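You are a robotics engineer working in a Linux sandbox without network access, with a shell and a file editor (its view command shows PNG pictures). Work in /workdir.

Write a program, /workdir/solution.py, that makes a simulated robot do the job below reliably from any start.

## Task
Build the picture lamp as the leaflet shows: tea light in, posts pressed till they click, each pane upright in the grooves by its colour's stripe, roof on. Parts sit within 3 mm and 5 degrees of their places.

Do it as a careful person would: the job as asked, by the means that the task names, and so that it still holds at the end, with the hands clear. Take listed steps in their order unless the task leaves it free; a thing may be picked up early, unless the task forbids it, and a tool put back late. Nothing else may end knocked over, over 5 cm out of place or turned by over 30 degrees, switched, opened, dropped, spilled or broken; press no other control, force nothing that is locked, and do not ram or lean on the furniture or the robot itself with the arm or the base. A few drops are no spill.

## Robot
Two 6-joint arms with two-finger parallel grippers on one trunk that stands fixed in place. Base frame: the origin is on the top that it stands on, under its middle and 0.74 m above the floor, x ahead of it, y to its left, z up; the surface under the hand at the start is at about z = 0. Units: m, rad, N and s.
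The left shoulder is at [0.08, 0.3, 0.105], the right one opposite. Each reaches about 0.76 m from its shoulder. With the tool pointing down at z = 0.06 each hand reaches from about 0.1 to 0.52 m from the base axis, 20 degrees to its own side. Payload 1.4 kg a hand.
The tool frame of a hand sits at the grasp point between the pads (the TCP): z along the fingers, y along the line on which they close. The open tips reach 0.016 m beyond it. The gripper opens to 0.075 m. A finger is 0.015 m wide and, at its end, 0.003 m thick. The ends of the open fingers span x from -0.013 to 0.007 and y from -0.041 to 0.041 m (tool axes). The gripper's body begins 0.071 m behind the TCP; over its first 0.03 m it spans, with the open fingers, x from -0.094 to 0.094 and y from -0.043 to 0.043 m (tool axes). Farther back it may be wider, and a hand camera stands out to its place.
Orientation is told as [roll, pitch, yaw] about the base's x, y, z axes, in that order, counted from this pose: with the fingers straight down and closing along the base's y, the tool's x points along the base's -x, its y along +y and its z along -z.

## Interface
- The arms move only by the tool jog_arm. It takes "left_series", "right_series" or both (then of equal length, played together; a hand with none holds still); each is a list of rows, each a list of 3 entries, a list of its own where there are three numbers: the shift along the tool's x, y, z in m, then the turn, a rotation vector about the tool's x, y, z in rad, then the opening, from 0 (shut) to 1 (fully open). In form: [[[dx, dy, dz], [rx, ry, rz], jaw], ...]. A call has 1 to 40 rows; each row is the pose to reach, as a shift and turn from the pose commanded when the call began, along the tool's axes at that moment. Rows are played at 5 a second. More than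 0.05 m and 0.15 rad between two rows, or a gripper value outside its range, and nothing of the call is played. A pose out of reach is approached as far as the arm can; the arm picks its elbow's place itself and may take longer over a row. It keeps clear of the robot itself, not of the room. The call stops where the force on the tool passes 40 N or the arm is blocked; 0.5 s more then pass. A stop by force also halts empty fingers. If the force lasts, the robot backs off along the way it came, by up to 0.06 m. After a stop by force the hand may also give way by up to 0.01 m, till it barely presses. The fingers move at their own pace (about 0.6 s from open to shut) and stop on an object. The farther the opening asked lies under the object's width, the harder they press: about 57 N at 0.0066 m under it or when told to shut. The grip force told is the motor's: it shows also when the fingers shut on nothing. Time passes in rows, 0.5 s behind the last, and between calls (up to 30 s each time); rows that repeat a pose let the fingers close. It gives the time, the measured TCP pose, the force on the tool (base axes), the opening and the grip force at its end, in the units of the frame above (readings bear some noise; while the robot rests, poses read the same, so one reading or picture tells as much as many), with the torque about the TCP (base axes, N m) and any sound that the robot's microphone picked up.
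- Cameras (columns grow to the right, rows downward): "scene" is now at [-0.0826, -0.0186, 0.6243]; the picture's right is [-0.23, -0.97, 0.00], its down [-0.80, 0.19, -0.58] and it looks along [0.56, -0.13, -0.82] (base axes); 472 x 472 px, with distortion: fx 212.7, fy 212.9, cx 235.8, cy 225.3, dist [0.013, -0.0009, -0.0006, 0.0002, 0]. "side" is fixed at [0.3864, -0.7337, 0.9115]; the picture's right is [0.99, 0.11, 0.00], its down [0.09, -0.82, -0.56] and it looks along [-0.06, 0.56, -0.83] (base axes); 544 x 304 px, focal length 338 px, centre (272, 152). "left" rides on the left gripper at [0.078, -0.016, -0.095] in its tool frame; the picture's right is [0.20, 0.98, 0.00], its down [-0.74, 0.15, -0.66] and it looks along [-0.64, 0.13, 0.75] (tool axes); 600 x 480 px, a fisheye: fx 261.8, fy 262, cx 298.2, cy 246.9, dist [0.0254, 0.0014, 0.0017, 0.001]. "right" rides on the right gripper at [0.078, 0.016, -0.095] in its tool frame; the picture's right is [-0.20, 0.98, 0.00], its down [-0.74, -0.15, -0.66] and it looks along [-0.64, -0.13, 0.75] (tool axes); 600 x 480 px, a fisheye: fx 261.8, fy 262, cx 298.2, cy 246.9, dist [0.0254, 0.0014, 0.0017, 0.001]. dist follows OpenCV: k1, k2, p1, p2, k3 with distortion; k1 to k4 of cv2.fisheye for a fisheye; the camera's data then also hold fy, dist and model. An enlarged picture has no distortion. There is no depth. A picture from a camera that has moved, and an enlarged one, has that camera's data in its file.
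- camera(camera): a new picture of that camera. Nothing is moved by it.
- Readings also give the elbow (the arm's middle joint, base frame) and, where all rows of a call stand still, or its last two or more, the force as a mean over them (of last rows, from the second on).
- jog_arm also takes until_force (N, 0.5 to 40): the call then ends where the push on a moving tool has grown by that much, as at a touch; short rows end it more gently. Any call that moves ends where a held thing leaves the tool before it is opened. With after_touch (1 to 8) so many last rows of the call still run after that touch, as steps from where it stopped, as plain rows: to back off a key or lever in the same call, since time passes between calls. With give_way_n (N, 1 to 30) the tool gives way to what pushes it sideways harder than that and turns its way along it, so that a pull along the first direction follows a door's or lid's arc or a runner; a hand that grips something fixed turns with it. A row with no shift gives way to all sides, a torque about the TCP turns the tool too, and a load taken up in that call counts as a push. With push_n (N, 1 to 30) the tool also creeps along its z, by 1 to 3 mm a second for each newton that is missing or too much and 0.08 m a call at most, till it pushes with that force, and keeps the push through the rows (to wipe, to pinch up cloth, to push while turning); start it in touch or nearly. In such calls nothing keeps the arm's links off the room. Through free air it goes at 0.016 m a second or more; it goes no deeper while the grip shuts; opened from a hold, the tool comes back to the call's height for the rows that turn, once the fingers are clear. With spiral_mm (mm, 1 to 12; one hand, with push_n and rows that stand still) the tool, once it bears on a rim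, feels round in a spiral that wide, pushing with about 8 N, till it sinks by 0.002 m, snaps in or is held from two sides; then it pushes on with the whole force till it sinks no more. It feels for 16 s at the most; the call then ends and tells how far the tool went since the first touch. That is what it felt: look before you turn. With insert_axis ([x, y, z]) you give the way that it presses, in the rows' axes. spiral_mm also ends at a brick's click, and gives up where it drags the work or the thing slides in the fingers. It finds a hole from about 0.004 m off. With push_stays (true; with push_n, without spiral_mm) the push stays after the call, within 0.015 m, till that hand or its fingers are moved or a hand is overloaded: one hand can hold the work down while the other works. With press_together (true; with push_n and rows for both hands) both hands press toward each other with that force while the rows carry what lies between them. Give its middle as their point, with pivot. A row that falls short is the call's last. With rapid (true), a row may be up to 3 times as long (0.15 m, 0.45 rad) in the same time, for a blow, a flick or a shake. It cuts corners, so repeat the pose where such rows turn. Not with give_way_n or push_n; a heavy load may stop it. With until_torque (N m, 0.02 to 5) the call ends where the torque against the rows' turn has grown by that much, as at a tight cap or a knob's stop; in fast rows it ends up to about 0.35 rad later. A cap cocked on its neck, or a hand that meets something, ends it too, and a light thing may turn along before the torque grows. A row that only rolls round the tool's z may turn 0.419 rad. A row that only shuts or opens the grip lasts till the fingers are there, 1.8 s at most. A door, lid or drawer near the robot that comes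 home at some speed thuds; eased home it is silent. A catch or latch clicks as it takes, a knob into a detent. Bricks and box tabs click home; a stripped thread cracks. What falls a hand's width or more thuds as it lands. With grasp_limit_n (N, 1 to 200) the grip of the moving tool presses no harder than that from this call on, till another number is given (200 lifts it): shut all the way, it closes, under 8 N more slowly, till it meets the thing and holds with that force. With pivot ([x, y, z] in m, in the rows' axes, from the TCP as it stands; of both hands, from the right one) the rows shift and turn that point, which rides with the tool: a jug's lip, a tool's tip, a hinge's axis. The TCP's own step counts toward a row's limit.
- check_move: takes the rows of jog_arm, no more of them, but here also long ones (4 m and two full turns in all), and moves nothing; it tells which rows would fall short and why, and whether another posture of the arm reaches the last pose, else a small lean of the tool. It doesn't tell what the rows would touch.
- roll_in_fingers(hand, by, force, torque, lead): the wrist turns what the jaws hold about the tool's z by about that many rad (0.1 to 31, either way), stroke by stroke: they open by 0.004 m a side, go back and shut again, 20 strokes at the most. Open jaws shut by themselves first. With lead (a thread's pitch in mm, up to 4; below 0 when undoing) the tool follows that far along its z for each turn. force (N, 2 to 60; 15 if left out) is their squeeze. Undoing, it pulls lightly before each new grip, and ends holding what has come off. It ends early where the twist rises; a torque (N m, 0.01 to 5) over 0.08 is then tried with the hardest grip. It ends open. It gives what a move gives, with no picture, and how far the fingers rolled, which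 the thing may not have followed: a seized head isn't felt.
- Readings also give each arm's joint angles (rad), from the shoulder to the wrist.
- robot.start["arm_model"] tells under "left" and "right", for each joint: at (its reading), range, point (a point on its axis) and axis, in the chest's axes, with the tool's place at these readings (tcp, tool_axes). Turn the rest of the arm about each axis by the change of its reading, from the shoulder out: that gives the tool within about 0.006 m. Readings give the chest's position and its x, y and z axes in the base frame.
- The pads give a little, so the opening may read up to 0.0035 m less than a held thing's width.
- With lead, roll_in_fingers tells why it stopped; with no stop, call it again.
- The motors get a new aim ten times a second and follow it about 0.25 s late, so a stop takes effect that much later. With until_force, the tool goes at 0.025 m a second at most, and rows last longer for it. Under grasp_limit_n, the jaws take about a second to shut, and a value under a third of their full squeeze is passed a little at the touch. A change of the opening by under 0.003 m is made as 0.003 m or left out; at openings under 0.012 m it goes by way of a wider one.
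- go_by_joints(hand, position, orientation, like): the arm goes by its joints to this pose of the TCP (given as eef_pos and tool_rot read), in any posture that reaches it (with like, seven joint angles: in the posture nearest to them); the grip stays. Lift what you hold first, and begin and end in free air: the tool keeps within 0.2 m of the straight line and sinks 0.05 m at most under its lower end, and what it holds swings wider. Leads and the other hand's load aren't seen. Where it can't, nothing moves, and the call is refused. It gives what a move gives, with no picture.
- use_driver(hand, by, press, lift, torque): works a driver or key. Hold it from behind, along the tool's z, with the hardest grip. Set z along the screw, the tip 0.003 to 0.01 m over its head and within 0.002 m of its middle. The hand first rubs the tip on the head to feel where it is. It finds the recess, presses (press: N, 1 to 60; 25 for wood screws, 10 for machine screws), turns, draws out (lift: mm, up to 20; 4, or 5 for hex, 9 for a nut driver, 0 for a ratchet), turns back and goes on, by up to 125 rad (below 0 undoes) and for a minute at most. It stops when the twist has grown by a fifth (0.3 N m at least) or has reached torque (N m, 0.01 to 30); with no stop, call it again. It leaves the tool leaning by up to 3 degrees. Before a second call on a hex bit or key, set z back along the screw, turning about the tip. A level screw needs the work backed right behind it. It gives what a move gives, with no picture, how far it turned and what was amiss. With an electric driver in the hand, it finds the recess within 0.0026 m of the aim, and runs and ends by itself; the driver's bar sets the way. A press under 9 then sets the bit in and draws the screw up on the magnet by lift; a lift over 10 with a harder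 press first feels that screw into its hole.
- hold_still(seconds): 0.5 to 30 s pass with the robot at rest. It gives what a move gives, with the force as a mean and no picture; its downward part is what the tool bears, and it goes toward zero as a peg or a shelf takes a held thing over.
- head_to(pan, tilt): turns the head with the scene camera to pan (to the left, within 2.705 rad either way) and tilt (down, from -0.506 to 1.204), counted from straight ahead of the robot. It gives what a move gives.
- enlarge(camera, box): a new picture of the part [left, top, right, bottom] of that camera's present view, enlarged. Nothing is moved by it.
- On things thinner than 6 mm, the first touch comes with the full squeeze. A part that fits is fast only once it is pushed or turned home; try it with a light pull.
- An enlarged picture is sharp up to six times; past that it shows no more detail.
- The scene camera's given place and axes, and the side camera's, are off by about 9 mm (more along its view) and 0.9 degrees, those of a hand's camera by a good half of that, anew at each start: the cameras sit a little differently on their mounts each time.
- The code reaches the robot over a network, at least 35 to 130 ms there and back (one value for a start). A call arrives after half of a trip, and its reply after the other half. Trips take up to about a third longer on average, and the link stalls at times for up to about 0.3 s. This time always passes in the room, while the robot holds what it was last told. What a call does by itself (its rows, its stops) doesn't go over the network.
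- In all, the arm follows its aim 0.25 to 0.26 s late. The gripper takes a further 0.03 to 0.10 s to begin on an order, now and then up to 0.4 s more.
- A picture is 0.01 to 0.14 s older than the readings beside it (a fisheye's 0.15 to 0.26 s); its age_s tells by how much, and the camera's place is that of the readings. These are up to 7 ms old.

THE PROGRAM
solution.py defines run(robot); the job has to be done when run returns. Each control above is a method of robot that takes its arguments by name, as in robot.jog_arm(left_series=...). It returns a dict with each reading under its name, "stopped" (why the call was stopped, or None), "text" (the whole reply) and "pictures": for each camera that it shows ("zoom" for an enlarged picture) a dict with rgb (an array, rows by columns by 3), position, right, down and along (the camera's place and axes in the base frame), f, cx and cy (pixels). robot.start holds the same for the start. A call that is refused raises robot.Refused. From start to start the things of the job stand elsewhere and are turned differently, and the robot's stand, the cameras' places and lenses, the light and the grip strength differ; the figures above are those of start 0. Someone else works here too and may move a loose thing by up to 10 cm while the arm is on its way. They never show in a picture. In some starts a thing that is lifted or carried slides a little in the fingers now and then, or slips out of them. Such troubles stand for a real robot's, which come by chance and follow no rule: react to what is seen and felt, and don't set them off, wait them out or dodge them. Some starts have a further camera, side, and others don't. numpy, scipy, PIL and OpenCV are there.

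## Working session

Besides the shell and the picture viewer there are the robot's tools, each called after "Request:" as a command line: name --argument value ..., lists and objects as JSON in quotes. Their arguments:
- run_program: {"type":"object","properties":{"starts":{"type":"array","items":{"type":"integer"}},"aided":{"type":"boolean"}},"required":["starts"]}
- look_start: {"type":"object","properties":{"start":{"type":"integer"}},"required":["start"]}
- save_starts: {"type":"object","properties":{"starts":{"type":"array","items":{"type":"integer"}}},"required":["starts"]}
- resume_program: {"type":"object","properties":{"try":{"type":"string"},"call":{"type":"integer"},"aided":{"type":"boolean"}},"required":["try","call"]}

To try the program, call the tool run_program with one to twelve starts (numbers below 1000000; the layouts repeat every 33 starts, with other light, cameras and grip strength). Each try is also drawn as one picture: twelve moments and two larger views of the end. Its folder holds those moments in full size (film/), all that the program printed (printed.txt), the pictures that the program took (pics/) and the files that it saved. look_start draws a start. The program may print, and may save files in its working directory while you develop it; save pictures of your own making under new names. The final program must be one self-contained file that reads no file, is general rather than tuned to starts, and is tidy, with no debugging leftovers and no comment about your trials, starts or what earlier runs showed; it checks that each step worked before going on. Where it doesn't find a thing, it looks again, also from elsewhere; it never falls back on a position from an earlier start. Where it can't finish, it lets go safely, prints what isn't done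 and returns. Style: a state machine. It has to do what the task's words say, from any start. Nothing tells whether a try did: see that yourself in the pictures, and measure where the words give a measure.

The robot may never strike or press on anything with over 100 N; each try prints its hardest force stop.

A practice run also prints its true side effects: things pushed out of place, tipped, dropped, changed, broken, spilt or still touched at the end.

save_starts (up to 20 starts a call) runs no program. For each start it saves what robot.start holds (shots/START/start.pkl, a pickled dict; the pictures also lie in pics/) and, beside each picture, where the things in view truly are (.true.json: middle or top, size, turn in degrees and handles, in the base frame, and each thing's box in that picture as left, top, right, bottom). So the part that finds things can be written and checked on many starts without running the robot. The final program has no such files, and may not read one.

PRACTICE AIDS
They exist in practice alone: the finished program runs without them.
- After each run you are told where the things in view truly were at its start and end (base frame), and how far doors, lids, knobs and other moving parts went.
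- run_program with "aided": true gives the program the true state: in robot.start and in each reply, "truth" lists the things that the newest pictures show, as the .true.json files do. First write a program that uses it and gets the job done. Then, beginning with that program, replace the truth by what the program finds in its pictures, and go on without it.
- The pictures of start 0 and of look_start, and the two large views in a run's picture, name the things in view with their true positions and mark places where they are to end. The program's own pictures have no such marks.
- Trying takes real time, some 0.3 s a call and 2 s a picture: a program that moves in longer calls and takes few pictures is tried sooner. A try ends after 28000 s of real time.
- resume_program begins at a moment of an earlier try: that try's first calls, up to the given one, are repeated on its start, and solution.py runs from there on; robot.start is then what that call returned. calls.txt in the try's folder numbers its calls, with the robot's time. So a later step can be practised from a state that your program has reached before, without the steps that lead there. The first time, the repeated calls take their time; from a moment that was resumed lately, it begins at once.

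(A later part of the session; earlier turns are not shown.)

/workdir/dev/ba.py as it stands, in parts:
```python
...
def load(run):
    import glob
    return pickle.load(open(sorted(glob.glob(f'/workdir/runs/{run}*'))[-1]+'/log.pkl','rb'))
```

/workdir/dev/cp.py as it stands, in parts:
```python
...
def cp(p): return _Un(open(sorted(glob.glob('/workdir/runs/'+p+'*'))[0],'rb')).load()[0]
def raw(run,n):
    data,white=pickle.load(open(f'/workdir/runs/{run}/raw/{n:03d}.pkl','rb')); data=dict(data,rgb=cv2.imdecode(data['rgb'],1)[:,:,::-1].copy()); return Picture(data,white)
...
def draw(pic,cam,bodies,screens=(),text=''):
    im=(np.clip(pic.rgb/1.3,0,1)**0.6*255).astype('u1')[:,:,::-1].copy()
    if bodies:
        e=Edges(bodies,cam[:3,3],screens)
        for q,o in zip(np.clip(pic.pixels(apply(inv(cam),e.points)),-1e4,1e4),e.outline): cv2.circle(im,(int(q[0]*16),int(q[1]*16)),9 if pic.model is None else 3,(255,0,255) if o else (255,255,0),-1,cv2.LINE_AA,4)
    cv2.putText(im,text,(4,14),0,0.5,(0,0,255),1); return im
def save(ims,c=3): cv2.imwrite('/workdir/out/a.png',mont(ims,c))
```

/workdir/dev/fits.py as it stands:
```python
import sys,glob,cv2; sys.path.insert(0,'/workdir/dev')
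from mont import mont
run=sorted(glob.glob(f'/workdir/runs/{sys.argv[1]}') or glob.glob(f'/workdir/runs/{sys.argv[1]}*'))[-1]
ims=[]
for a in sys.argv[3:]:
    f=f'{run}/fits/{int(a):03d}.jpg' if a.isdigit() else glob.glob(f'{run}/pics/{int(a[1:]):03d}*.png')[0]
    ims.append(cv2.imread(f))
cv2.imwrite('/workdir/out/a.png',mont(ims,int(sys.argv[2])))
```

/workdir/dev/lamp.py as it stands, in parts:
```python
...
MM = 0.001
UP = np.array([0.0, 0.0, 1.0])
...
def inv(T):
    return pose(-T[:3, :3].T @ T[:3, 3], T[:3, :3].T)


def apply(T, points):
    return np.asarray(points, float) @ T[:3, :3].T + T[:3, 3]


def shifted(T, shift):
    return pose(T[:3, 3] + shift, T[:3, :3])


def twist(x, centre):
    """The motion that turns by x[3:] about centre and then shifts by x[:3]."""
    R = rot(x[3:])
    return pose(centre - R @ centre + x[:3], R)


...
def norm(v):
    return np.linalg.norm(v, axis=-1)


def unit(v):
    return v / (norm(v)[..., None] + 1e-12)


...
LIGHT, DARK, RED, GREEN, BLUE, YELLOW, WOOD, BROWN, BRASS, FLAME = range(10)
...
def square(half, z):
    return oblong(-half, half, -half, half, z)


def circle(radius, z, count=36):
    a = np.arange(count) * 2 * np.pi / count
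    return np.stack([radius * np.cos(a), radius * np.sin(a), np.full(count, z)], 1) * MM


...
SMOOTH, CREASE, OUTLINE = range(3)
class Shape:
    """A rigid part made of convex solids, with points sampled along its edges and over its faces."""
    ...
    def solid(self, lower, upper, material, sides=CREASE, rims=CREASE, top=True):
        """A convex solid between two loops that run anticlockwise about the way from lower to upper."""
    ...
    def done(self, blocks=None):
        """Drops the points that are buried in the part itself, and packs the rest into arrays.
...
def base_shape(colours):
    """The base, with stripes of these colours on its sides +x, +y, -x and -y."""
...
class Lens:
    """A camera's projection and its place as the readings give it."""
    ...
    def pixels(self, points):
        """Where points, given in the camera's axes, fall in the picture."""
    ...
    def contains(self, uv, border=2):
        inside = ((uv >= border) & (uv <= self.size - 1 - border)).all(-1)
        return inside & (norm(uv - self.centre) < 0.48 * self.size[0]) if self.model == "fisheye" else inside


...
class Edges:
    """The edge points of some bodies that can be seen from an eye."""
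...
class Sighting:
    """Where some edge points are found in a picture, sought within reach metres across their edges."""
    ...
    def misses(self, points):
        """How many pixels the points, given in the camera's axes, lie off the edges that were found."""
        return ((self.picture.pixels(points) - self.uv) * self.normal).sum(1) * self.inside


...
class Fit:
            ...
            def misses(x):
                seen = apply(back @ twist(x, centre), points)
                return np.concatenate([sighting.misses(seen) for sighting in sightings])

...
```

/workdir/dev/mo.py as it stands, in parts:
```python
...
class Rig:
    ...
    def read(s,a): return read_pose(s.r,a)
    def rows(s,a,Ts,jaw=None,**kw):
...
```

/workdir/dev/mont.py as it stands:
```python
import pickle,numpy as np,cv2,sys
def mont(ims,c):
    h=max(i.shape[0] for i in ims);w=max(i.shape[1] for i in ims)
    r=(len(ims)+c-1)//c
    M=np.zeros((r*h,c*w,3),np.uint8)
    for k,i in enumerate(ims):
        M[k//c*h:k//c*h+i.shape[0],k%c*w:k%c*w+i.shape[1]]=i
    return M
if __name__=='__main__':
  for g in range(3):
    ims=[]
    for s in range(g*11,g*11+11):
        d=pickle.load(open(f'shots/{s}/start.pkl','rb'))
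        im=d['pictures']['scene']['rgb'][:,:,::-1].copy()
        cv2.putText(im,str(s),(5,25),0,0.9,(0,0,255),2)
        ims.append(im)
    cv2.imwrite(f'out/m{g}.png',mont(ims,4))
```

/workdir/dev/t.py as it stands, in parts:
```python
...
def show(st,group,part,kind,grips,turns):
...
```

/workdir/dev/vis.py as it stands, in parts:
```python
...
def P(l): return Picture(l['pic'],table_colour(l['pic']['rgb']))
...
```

View /workdir/out/a.png

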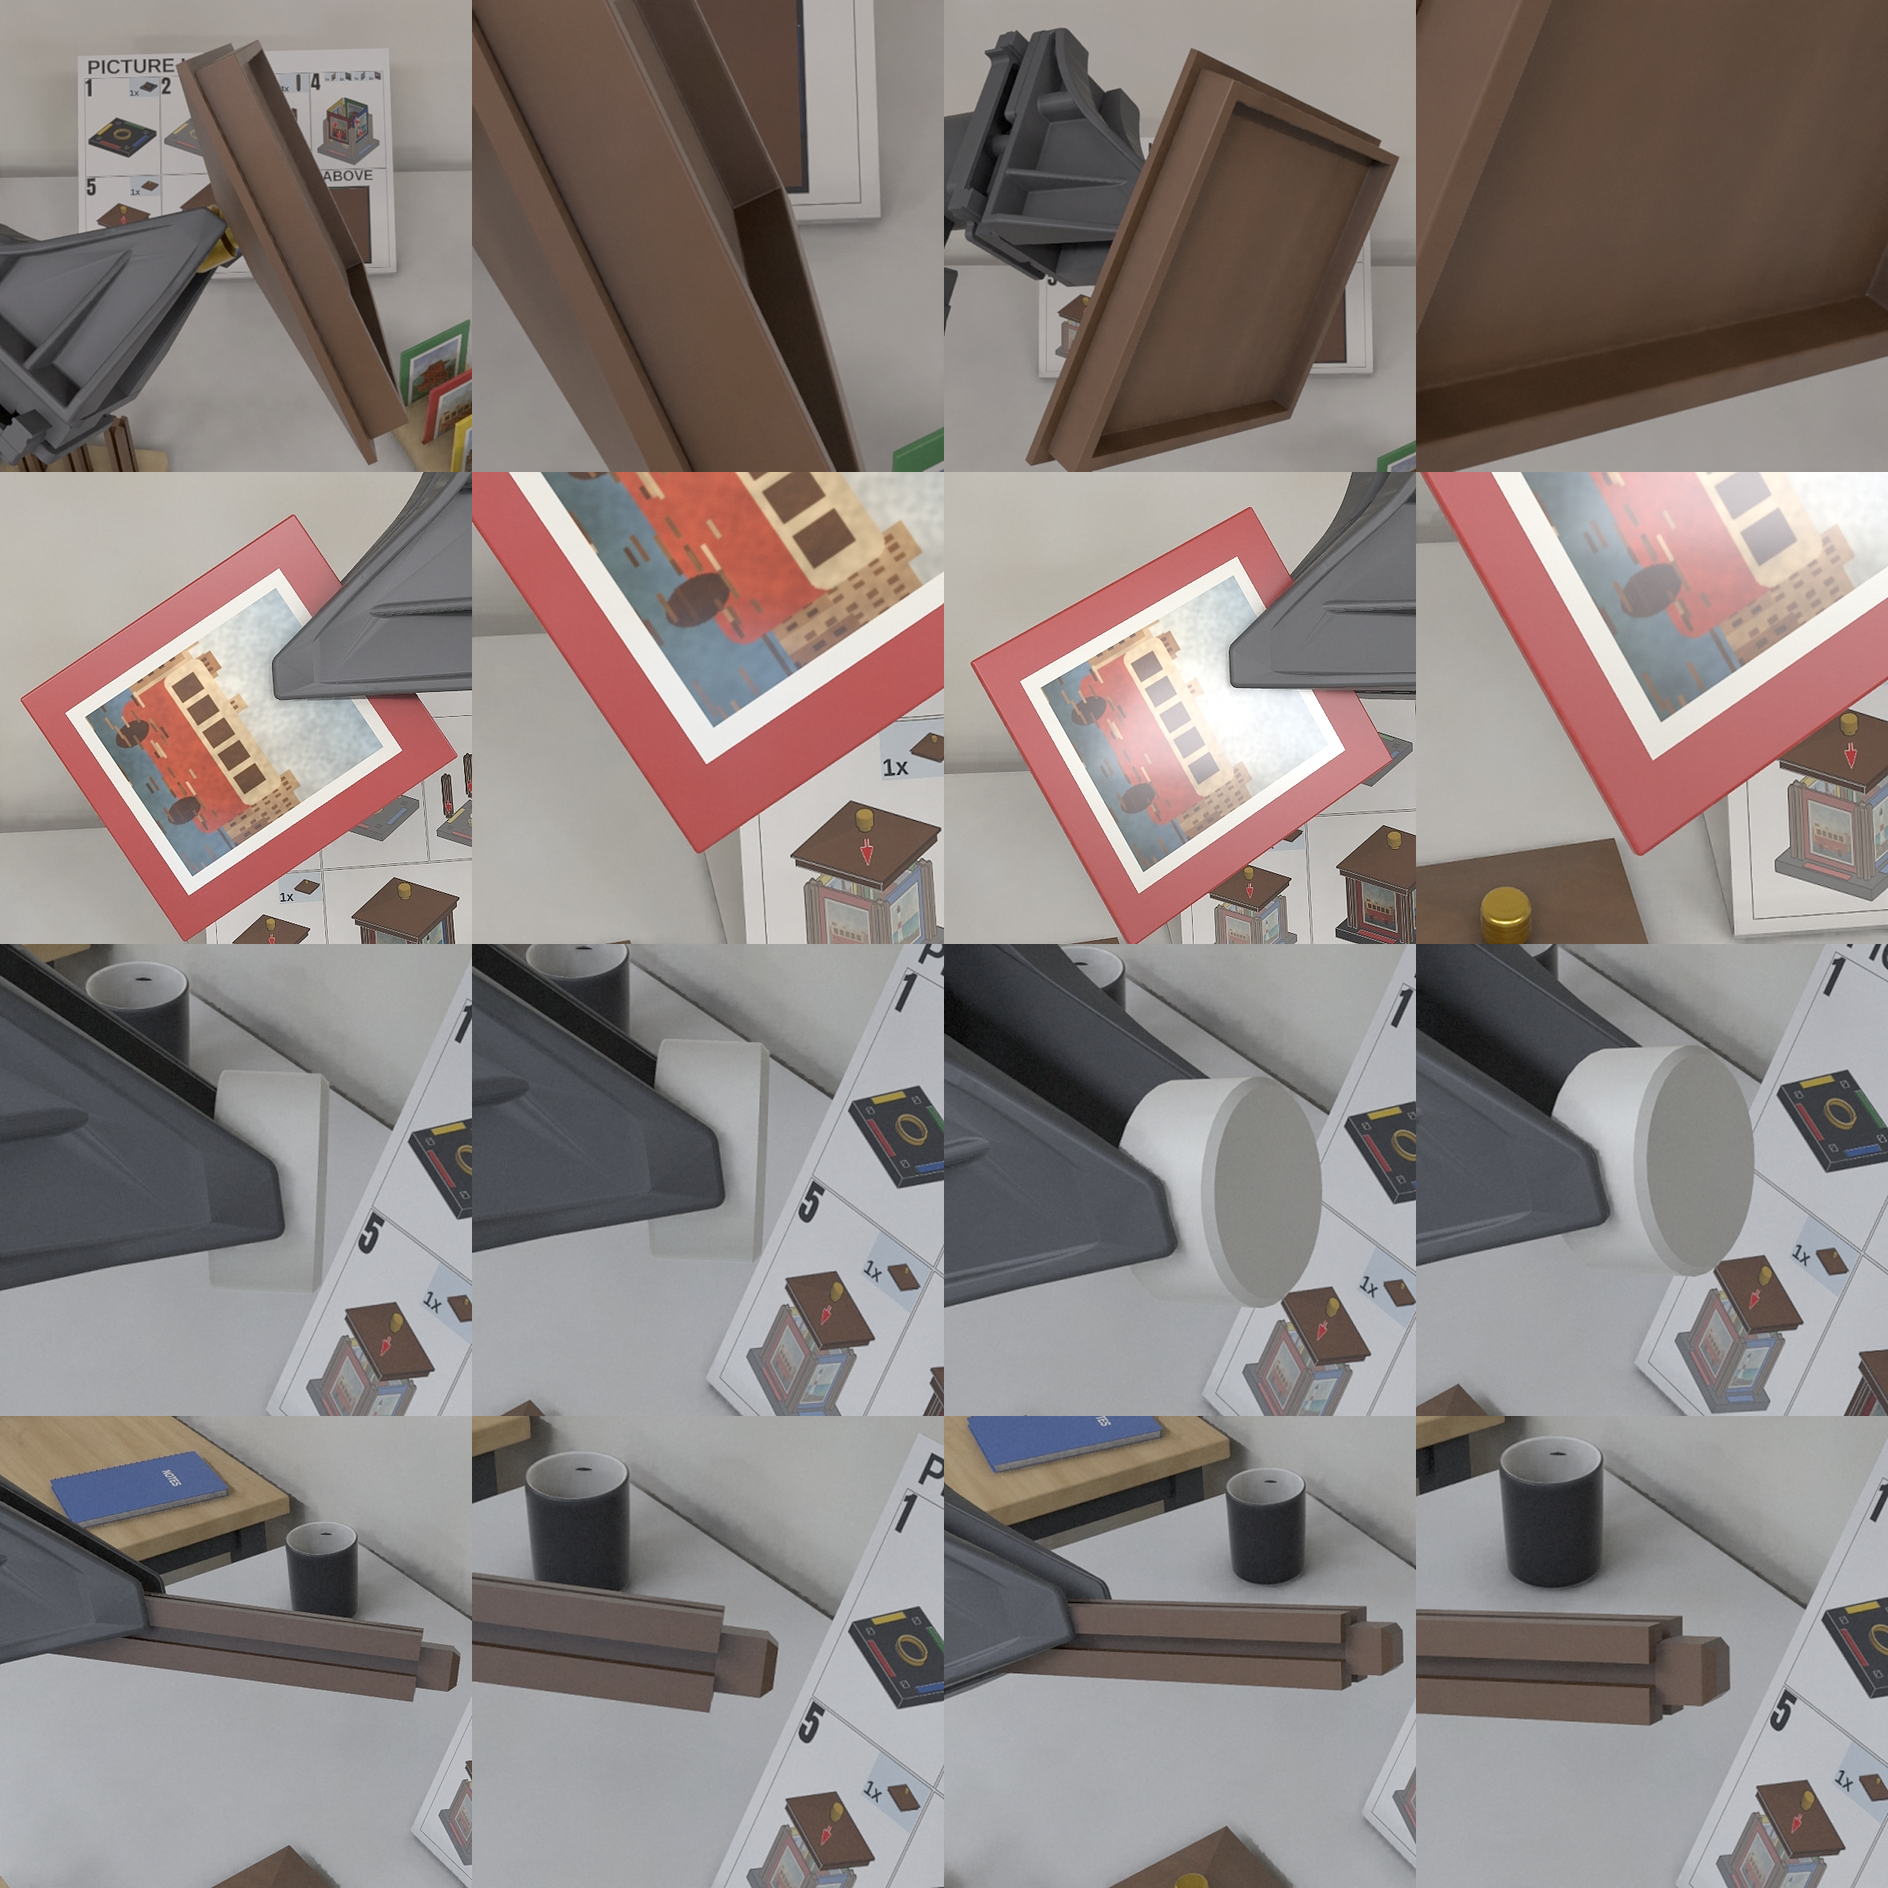

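```bash
cd /workdir
cat dev/meas.py; cat > /tmp/a.py <<'E'
exec(open('/workdir/dev/cp.py').read())
o=pickle.load(open('/workdir/runs/026_start16/show.pkl','rb')); rgb=o[0][1]['rgb']
def refine(rgb,quad):
    g=rgb.astype('f4'); red=g[...,0]-g[...,1]; L=[]
    for a,b in zip(quad,np.roll(quad,-1,0)):
        d=unit(b-a); n=np.array([-d[1],d[0]]); P=[]
        for t in np.linspace(.05,.95,40):
            s=np.arange(-5,5.01,.25); q=(a+(b-a)*t+s[:,None]*n).astype('f4')
            v=cv2.remap(red,q[None],None,cv2.INTER_LINEAR)[0]; dv=np.abs(np.diff(v))**2
            if abs(v[0]-v[-1])>40: P.append(a+(b-a)*t+n*((s[1:]-.125)@dv/dv.sum()))
        l=cv2.fitLine(np.array(P,'f4'),cv2.DIST_HUBER,0,.01,.01).ravel(); L.append(np.cross([l[2],l[3],1],[l[2]+l[0]*100,l[3]+l[1]*100,1]))
    X=np.array([np.cross(a,b) for a,b in zip(np.roll(L,1,0),L)]); return X[:,:2]/X[:,2:]
A=refine(rgb,np.array([(22,226),(293,42),(457,284),(186,468)],float)); B=refine(rgb,np.array([(66,241),(279,97),(402,278),(189,422)],float))
H=cv2.getPerspectiveTransform(A.astype('f4'),np.array([(-43.5,0),(-43.5,98),(43.5,98),(43.5,0)],'f4')); print(cv2.perspectiveTransform(B[None],H)[0])
o=pickle.load(open('/workdir/runs/026_start26/show.pkl','rb'))
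ims=[cv2.resize(((o[k][1]['rgb'][:,:,::-1]/200).clip(0,1)**.6*255).astype('u1'),(944,944),interpolation=cv2.INTER_CUBIC) for k in (0,2)]
# holders rectified
for run,name,dims in (('025_start26','PANE_HOLDER',(55,80,24)),('025_start5','POST_HOLDER',(95,30,30))):
    ds=[d for d in (pickle.load(open(f,'rb')) for f in sorted(glob.glob('/workdir/runs/'+run+'/fits/*.pkl'))) if d['bodies'][0][0]==name and len(d['pics'])==2]
    d=ds[2 if 'PANE' in name else 3]; T=d['motion']@d['bodies'][0][1]
    u=(np.arange(944)-472)/4.5*MM; X,Y=np.meshgrid(u,u); P=np.stack([X,Y,X*0+dims[2]*MM],-1); im=0
    for k in d['pics']:
        p=raw(run,k); uv=p.pixels(apply(inv(d['camera'])@T,P)).astype('f4'); im=np.where(p.contains(uv)[...,None],cv2.remap(p.rgb,uv,None,cv2.INTER_CUBIC),im)
    im=(np.clip(im,0,1)**.7*255).astype('u1')[:,:,::-1].copy()
    for t in range(-100,101,10):
        for s in range(-100,101,10): cv2.circle(im,(int(472+t*4.5),int(472+s*4.5)),1+(t==0 or s==0),(255,0,255),-1)
    ims.append(im)
save(ims,2)
E
python3 /tmp/a.py
```

```text
from vis import *
from scipy.spatial import cKDTree
def measure(builder,par,free,views,reaches=(6,4,3,2,2),spread=(.01,.01,.01,.06,.06,.06),pri=3.0):
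    """views: list of [picture,camera,pose,screens]; poses updated in place"""
    par=dict(par)
    for reach in reaches:
        S=builder(par); dS=[]
        for k in free:
            for h in (1e-3,-1e-3):
                S2=builder({**par,k:par[k]+h})
                if S2.edges.shape==S.edges.shape: break
            dS.append((S2.edges[:,:3]-S.edges[:,:3])/h)
        tree=cKDTree(S.edges[:,:3]); n=len(free); rows=[];rhs=[]
        for v,(pic,cam,T,scr) in enumerate(views):
            e=Edges([(S,T)],cam[:3,3],scr); uv,nr,ins,good=find_edges(pic,inv(cam),e,reach)
            idx=tree.query(apply(inv(T),e.points))[1]
            m=lambda X:((pic.pixels(apply(inv(cam),X))-uv)*nr).sum(1)
            r=m(e.points); J=np.zeros((len(r),n+6*len(views)))
            for j,d in enumerate(dS): J[:,j]=(m(e.points+d[idx]@T[:3,:3].T*1e-2)-r)/1e-2
            for j in range(6): J[:,n+6*v+j]=(m(apply(twist(np.eye(6)[j]*1e-5,T[:3,3]),e.points))-r)/1e-5
            rows.append(J[good]);rhs.append(r[good])
        J=np.vstack(rows);r=np.concatenate(rhs); x=np.zeros(J.shape[1])
        Pm=np.diag(np.concatenate([np.full(n,pri),np.tile(spread,len(views))])**-2.)
        for sc in np.geomspace(reach/2,max(reach/5,0.4),6):
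            w=1/(1+((r+J@x)/sc)**2)**2
            x=-np.linalg.solve(J.T@(J*w[:,None])+Pm,J.T@(w*r))
        for k,d in zip(free,x): par[k]+=d
        for v,view in enumerate(views): view[2]=twist(x[n+6*v:n+6*v+6],view[2][:3,3])@view[2]
    res=np.abs(r+J@x)
    print('med',np.median(res).round(2),'in1',(res<1).mean().round(2),{k:round(float(par[k]),2) for k in free})
    return par
def start(l,S,T,reaches=(24,16,10,6,4),radius=0.03):
    p=P(l); M,s=sweep(p,p.T,[(S,T)],T[:3,3],radius,0.002,np.radians([-6,-3,0,3,6]))
    f=Fit([p],p.T,[(S,M@T)],[0.01]*3+[0.05]*3,reaches=reaches); print(round(s,2),round(f.support,2),end=' | ')
    return [p,p.T,f.motion@M@T,()]
[[-32.49   8.83]
 [-32.5   85.19]
 [ 32.79  85.28]
 [ 32.81   8.8 ]]
```

View /workdir/out/a.png

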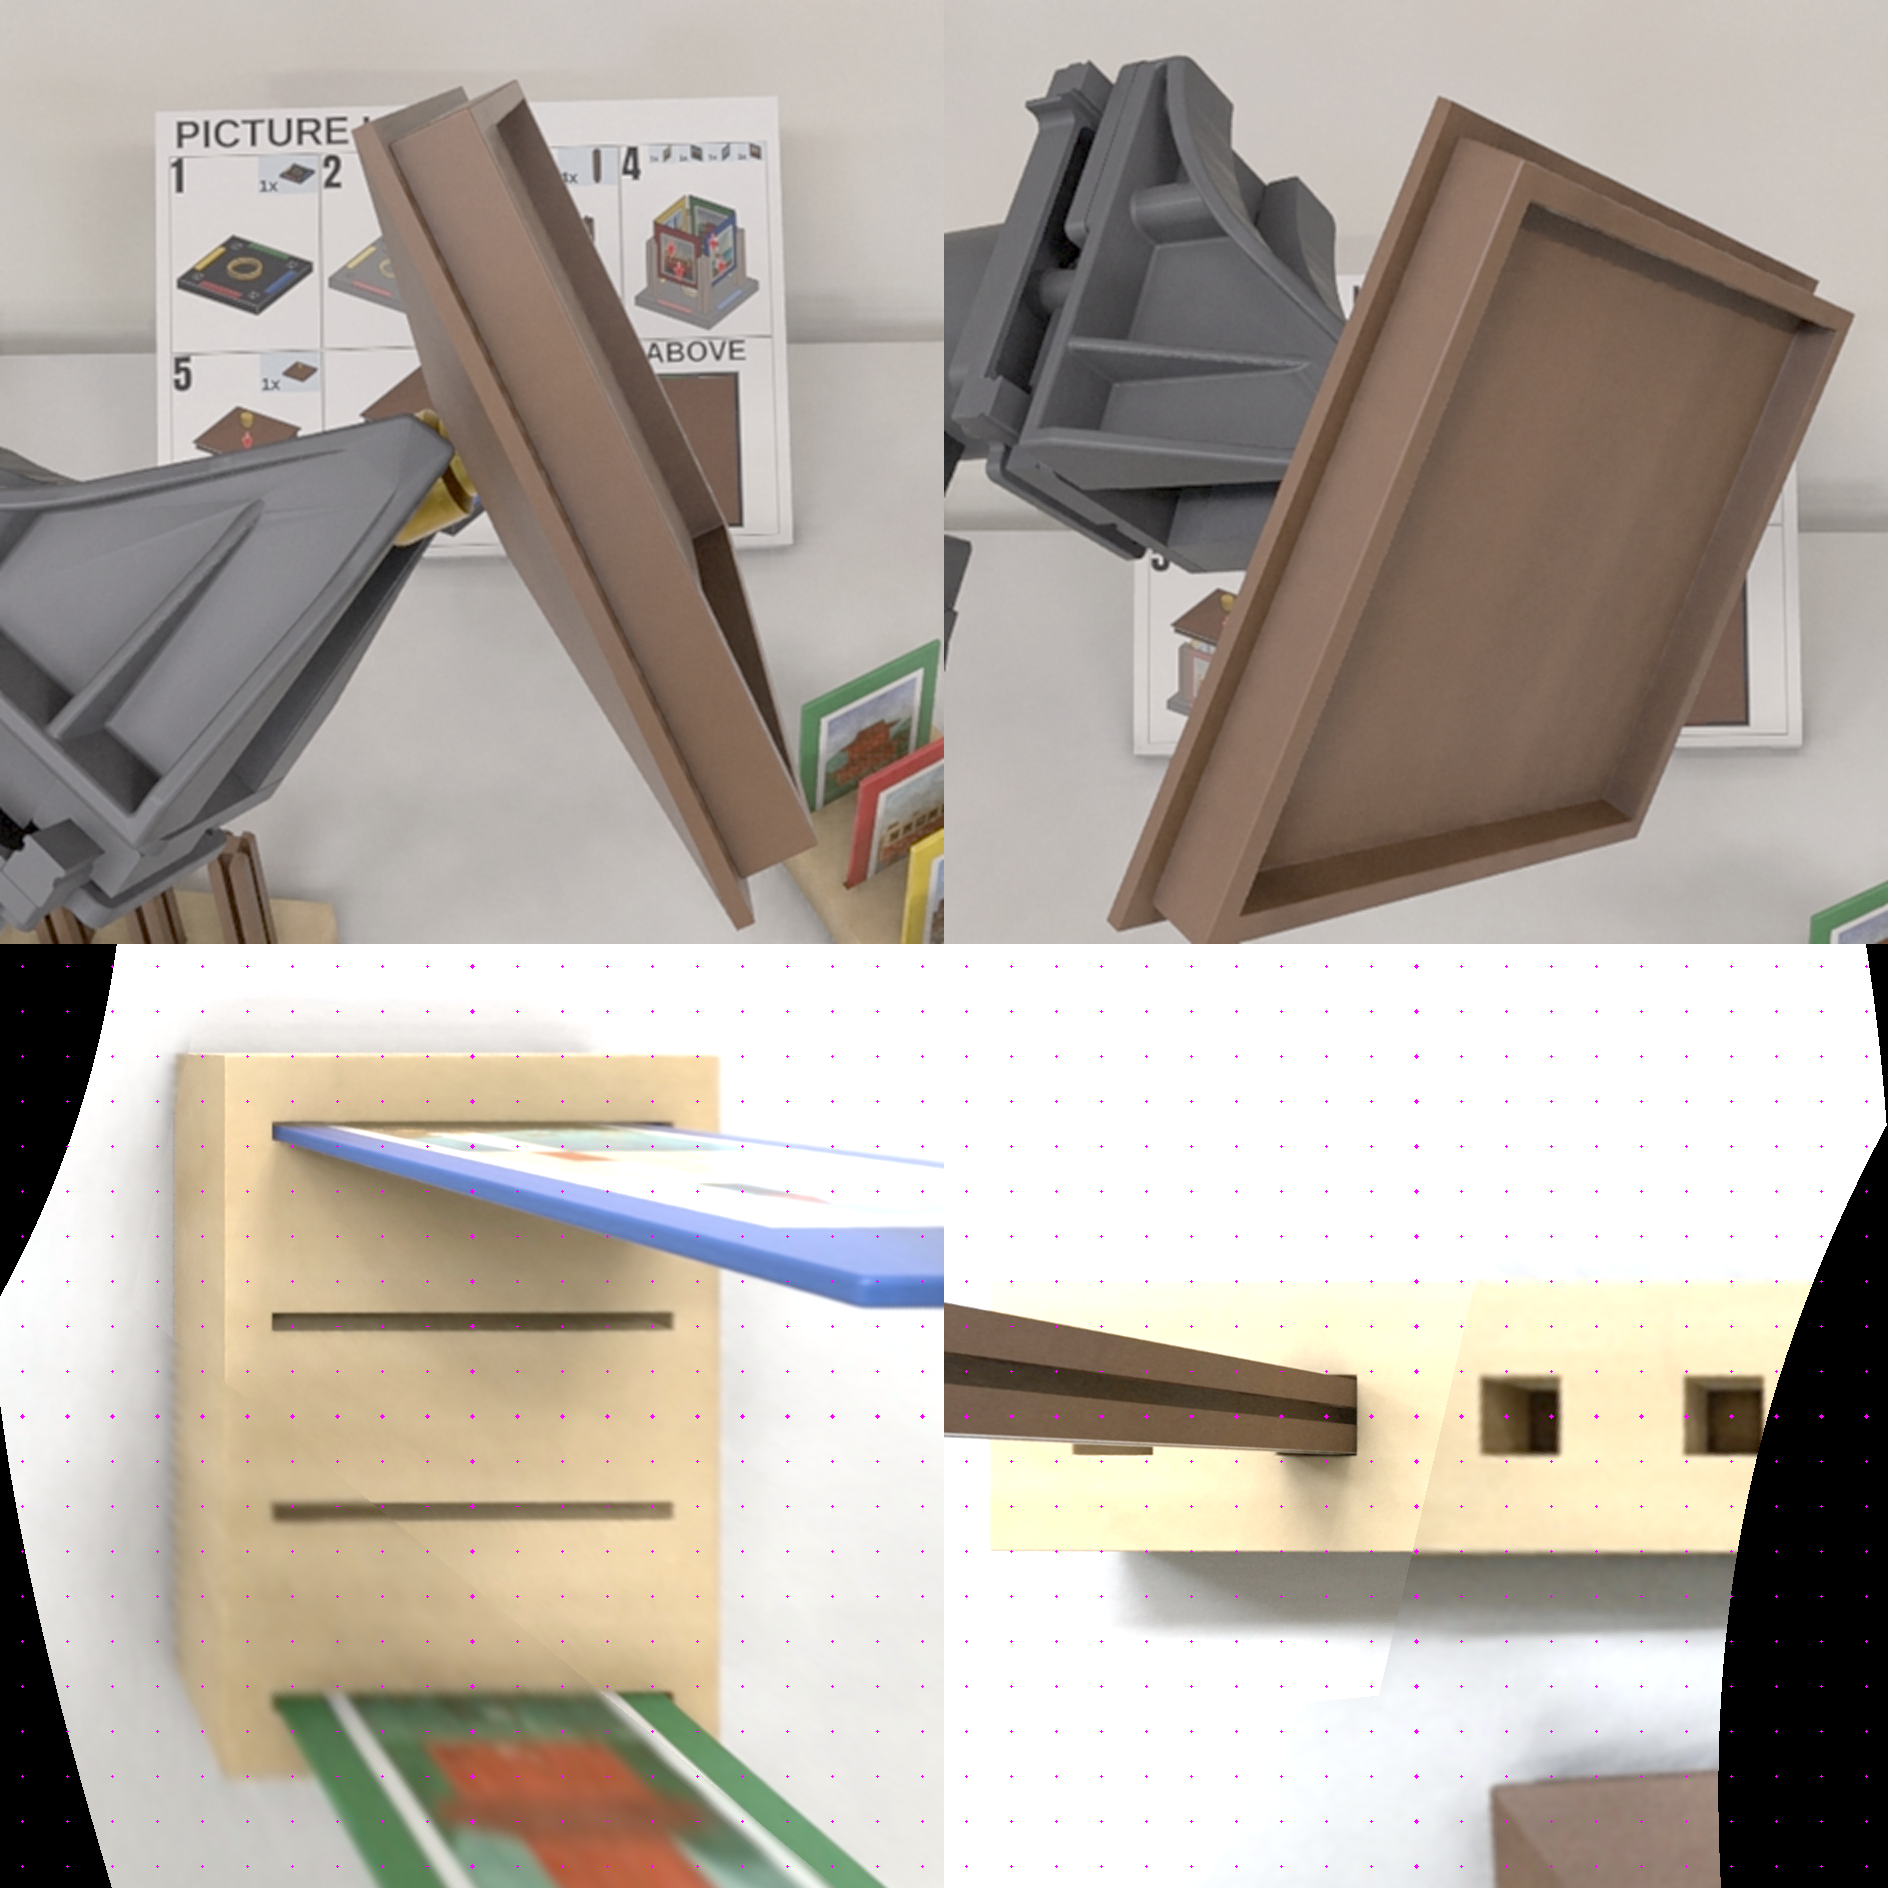

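```bash
cd /workdir && cat > /tmp/a.py <<'E'
exec(open('/workdir/dev/cp.py').read())
from scipy.optimize import least_squares
o=pickle.load(open('/workdir/runs/026_start26/show.pkl','rb'))
obs={0:dict(pb=[(368,122),(754,922),(463,88)],pt=[(354,130),(740,929)],st=[(390,146),(740,879)],sb=[(469,108),(818,846),(515,80),(724,524)]),
2:dict(pb=[(1452,101),(1123,931),(1817,280)],pt=[(1439,96),(1108,921)],st=[(1461,136),(1156,905)],sb=[(1524,160),(1854,316),(1638,836)],ta=[(1531,203),(1240,916),(1838,331)],it=[(1604,800),(1804,318)])}
def res(x):
    zs,t,w,wi,zt,zi=x[:6]; L=dict(pb=square(66,zs),pt=square(66,zs+t),st=square(w,zs),sb=square(w,0),ta=square(wi,zt),it=square(wi,zi)); r=[]
    for i,(k,d) in enumerate(obs.items()):
        lens=Lens(o[k][1]); T=twist(x[6+6*i:12+6*i]*.01,o[k][2][:3,3])@o[k][2]
        for n,pts in d.items():
            uv=lens.pixels(apply(inv(lens.T)@T,L[n]))*2+.5
            for p in pts:
                p=np.array(p)-[944*i,0]; r+=list(uv[norm(uv-p).argmin()]-p)
    return np.array(r)
s=least_squares(res,np.r_[14,3,62,57,6,14,np.zeros(12)],loss='soft_l1',f_scale=2); print(s.x,np.abs(s.fun).round(1))
E
python3 /tmp/a.py; grep " fit " runs/026_start26/trace.txt | cut -c1-150; python3 dev/fits.py 026_start26 2 7 8
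```

```text
[12.9   2.77 61.82 56.98 -0.03  8.3  -3.09 -0.42  1.03  2.19 -1.89 -3.21 -2.82 -0.27  1.01  1.79 -2.35 -4.14] [3.6 0.1 1.2 0.3 2.5 2.2 0.1 0.1 1.7 0.5 1.3 0.  0.3 0.5 0.  0.6 0.8 2.  0.  0.4 4.3 9.5 1.  0.4 2.2 1.1 1.3 0.6 0.6 0.7 2.3 0.1 1.1 0.5 2.5 3.5 0.1 0.4 0.1 2.  0.8 1.3 0.2 2.4 1.9 0.6 1.1 0.2 0.9
 0.8 0.3 0.1]
    0 c001    fit 1 sup 0.91/159 [ -0.2   0.5   0.2 |  0.0  0.1  0.0] sd [0.2 0.5 0.2] [0.94, 0.88]
    5 c003    fit 2 sup 0.94/155 [ -0.8  -0.7   0.4 |  0.0 -0.0  0.0] sd [0.2 0.5 0.2] [0.9, 0.99]
   15 c006    fit 3 sup 1.00/414 [  0.4  -0.8   0.0 | -0.2  1.1  1.0] sd [0.1 0.1 0.2] 
   15 c006    fit 4 sup 1.00/414 [ -0.0   0.0   0.0 |  0.0  0.0 -0.0] sd [0.1 0.1 0.2] 
   21 c008    fit 5 sup 0.86/249 [ -0.4   1.1   0.2 |  0.7  0.0 -0.2] sd [0.2 0.1 0.3] 
   21 c008    fit 6 sup 0.86/249 [  0.0  -0.0  -0.0 |  0.0 -0.0 -0.0] sd [0.2 0.1 0.3] 
   25 c011    fit 7 sup 0.84/483 [ -0.2  -1.2  -0.7 |  0.5 -0.7  0.0] sd [0.1 0.1 0.2] 
   29 c015    fit 8 sup 0.79/202 [  0.7   0.0  -1.0 | -0.3 -1.3  0.2] sd [0.1 0.1 0.1] 
```

View /workdir/out/a.png

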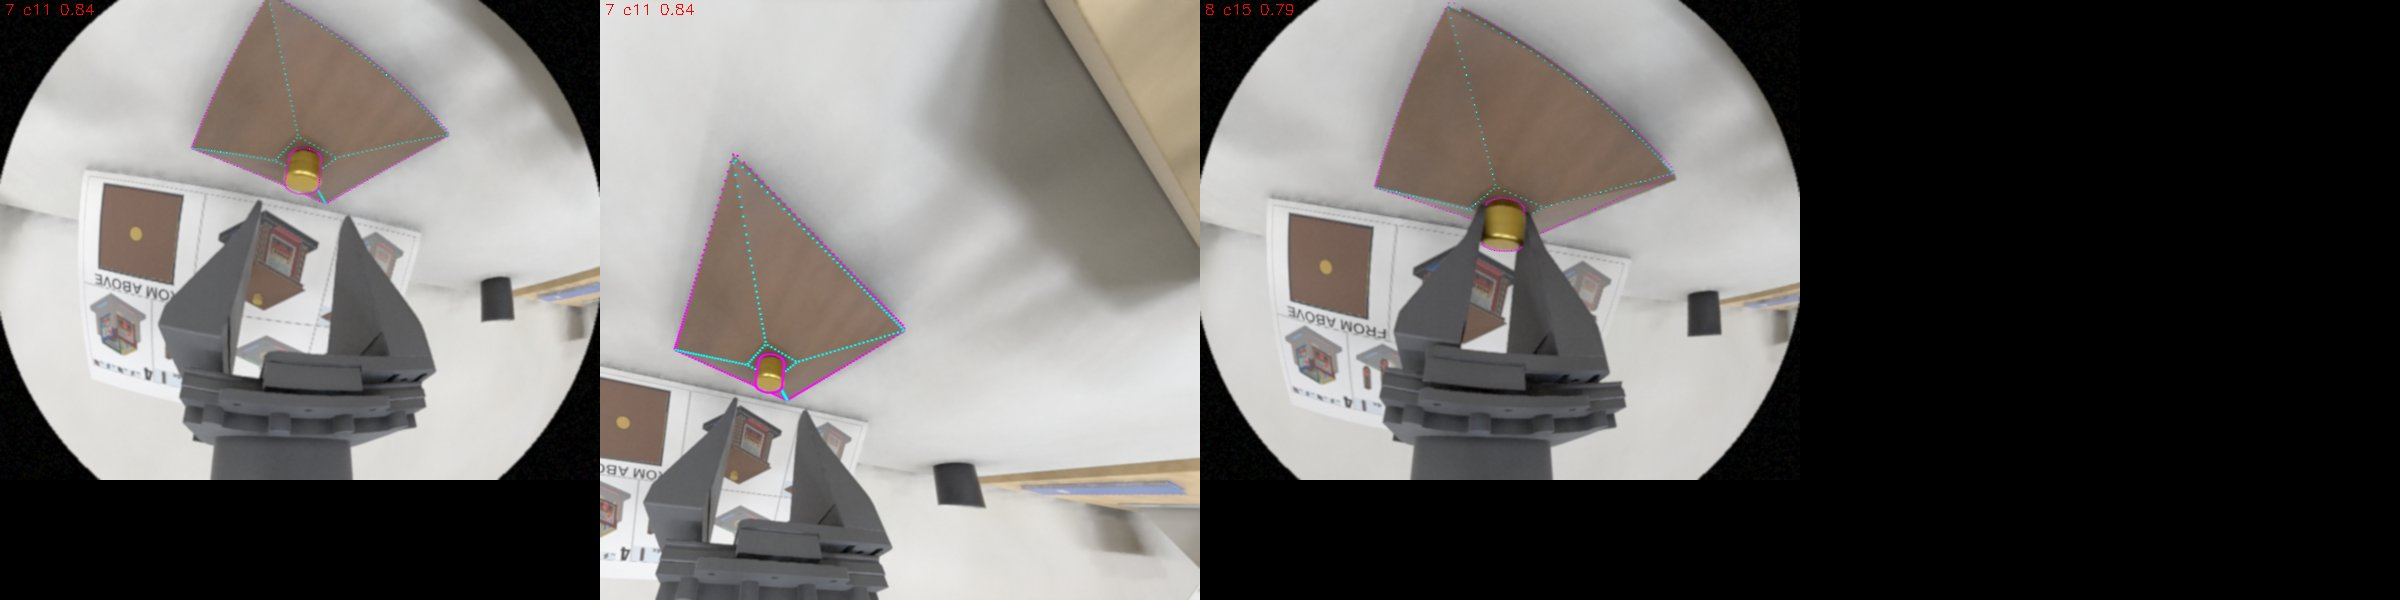

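```bash
cd /workdir
cat > /tmp/a.py <<'E'
exec(open('/workdir/dev/cp.py').read())
from scipy.spatial import cKDTree
def measure(builder,par,free,views,reaches=(3,2,1.5,1,1),spread=(.01,.01,.01,.06,.06,.06),pri=3.0):
    par=dict(par)
    for reach in reaches:
        S=builder(par); dS=[]
        for k in free:
            for h in (1e-3,-1e-3):
                S2=builder({**par,k:par[k]+h})
                if S2.edges.shape==S.edges.shape: break
            dS.append((S2.edges[:,:3]-S.edges[:,:3])/h)
        tree=cKDTree(S.edges[:,:3]); n=len(free); rows=[];rhs=[]
        for v,(pics,cam,T,scr) in enumerate(views):
          e=Edges([(S,T)],cam[:3,3],scr); idx=tree.query(apply(inv(T),e.points))[1]
          for pic in pics:
            s=Sighting(pic,inv(cam),e,reach*MM); m=lambda X:s.misses(apply(inv(cam),X))
            r=m(e.points); J=np.zeros((len(r),n+6*len(views)))
            for j,d in enumerate(dS): J[:,j]=(m(e.points+d[idx]@T[:3,:3].T*1e-2)-r)/1e-2
            for j in range(6): J[:,n+6*v+j]=(m(apply(twist(np.eye(6)[j]*1e-5,T[:3,3]),e.points))-r)/1e-5
            rows.append(J[s.found]);rhs.append(r[s.found])
        J=np.vstack(rows);r=np.concatenate(rhs); x=np.zeros(J.shape[1])
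        Pm=np.diag(np.concatenate([np.full(n,pri),np.tile(spread,len(views))])**-2.)
        for sc in np.geomspace(reach,max(reach/3,0.4),6):
            w=1/(1+((r+J@x)/sc)**2)**2
            x=-np.linalg.solve(J.T@(J*w[:,None])+Pm,J.T@(w*r))
        for k,d in zip(free,x): par[k]+=d
        for v,view in enumerate(views): view[2]=twist(x[n+6*v:n+6*v+6],view[2][:3,3])@view[2]
    res=np.abs(r+J@x); print('med',np.median(res).round(2),'in1',(res<1).mean().round(2),{k:round(float(par[k]),2) for k in free}); return par
BASE=base_shape([BLUE,GREEN,YELLOW,RED])
def views(runs,name,most=14):
    out=[]
    for run in runs:
        seen=set()
        for f in sorted(glob.glob('/workdir/runs/'+run+'/fits/*.pkl')):
            d=pickle.load(open(f,'rb'))
            if d['bodies'][0][0]==name and d['call'] not in seen:
                seen.add(d['call']); out.append([[raw(run,k) for k in d['pics']],d['camera'],d['motion']@d['bodies'][0][1],[(eval(n),T) for n,T in d['screens']]])
    return out[::max(1,len(out)//most)]
E
cp /tmp/a.py dev/meas.py; cat >> /tmp/a.py <<'E'
def roof(p):
    s=Shape(3); s.solid(square(62,0),square(62,13),BROWN); s.solid(square(66,13),square(66,16),BROWN); s.solid(square(66,16),square(p['w'],p['z']),BROWN,rims=SMOOTH)
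    s.pitch=1.5*MM; s.solid(circle(p['r'],p['k0'],24),circle(p['r'],p['k1'],24),BRASS,SMOOTH,SMOOTH); return s.done()
V=views(['026_start26'],'ROOF')
for v in V: v[2]=shifted(v[2],-UP*2*MM)
p=measure(roof,dict(w=14,z=38,r=10,k0=39,k1=56),['z','r','k0','k1'],V)
ims=[cv2.resize(draw(v[0][0],v[1],[(roof(p),v[2])],v[3])[:270,170:470],(900,810),interpolation=cv2.INTER_CUBIC) for v in V[::2]]
def light(p):
    s=Shape(1.5); s.solid(circle(17.5,0),circle(19,1.5),LIGHT,SMOOTH,SMOOTH,top=False); s.solid(circle(19,1.5),circle(19,p['h']),LIGHT,SMOOTH)
    for (r0,z0),(r1,z1) in itertools.pairwise([(2.6,p['h']),(p['r'],p['z1']),(0.9,p['z2'])]): s.solid(circle(r0,z0,12),circle(r1,z1,12),FLAME,SMOOTH,SMOOTH)
    return s.done()
V=[v for v in views(['025_start26','025_start16','025_start5','024_start16','026_start5'],'TEA_LIGHT',100) if len(v[0])>1][::2]
p=measure(light,dict(h=18.7,r=4.3,z1=23.5,z2=35.8),['h','r','z1','z2'],V)
ims+=[cv2.resize(draw(v[0][1],v[1],[(light(p),v[2])],v[3]),(900,900)) for v in V[:2]]
cv2.imwrite('/workdir/out/a.png',np.vstack([np.hstack(ims[:2]),np.hstack(ims[2:])]))
E
python3 /tmp/a.py
```

```text
med 0.14 in1 0.92 {'z': 35.03, 'r': 10.52, 'k0': 39.78, 'k1': 55.15}
med 0.29 in1 0.81 {'h': 18.39, 'r': 4.39, 'z1': 24.18, 'z2': 36.05}
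```

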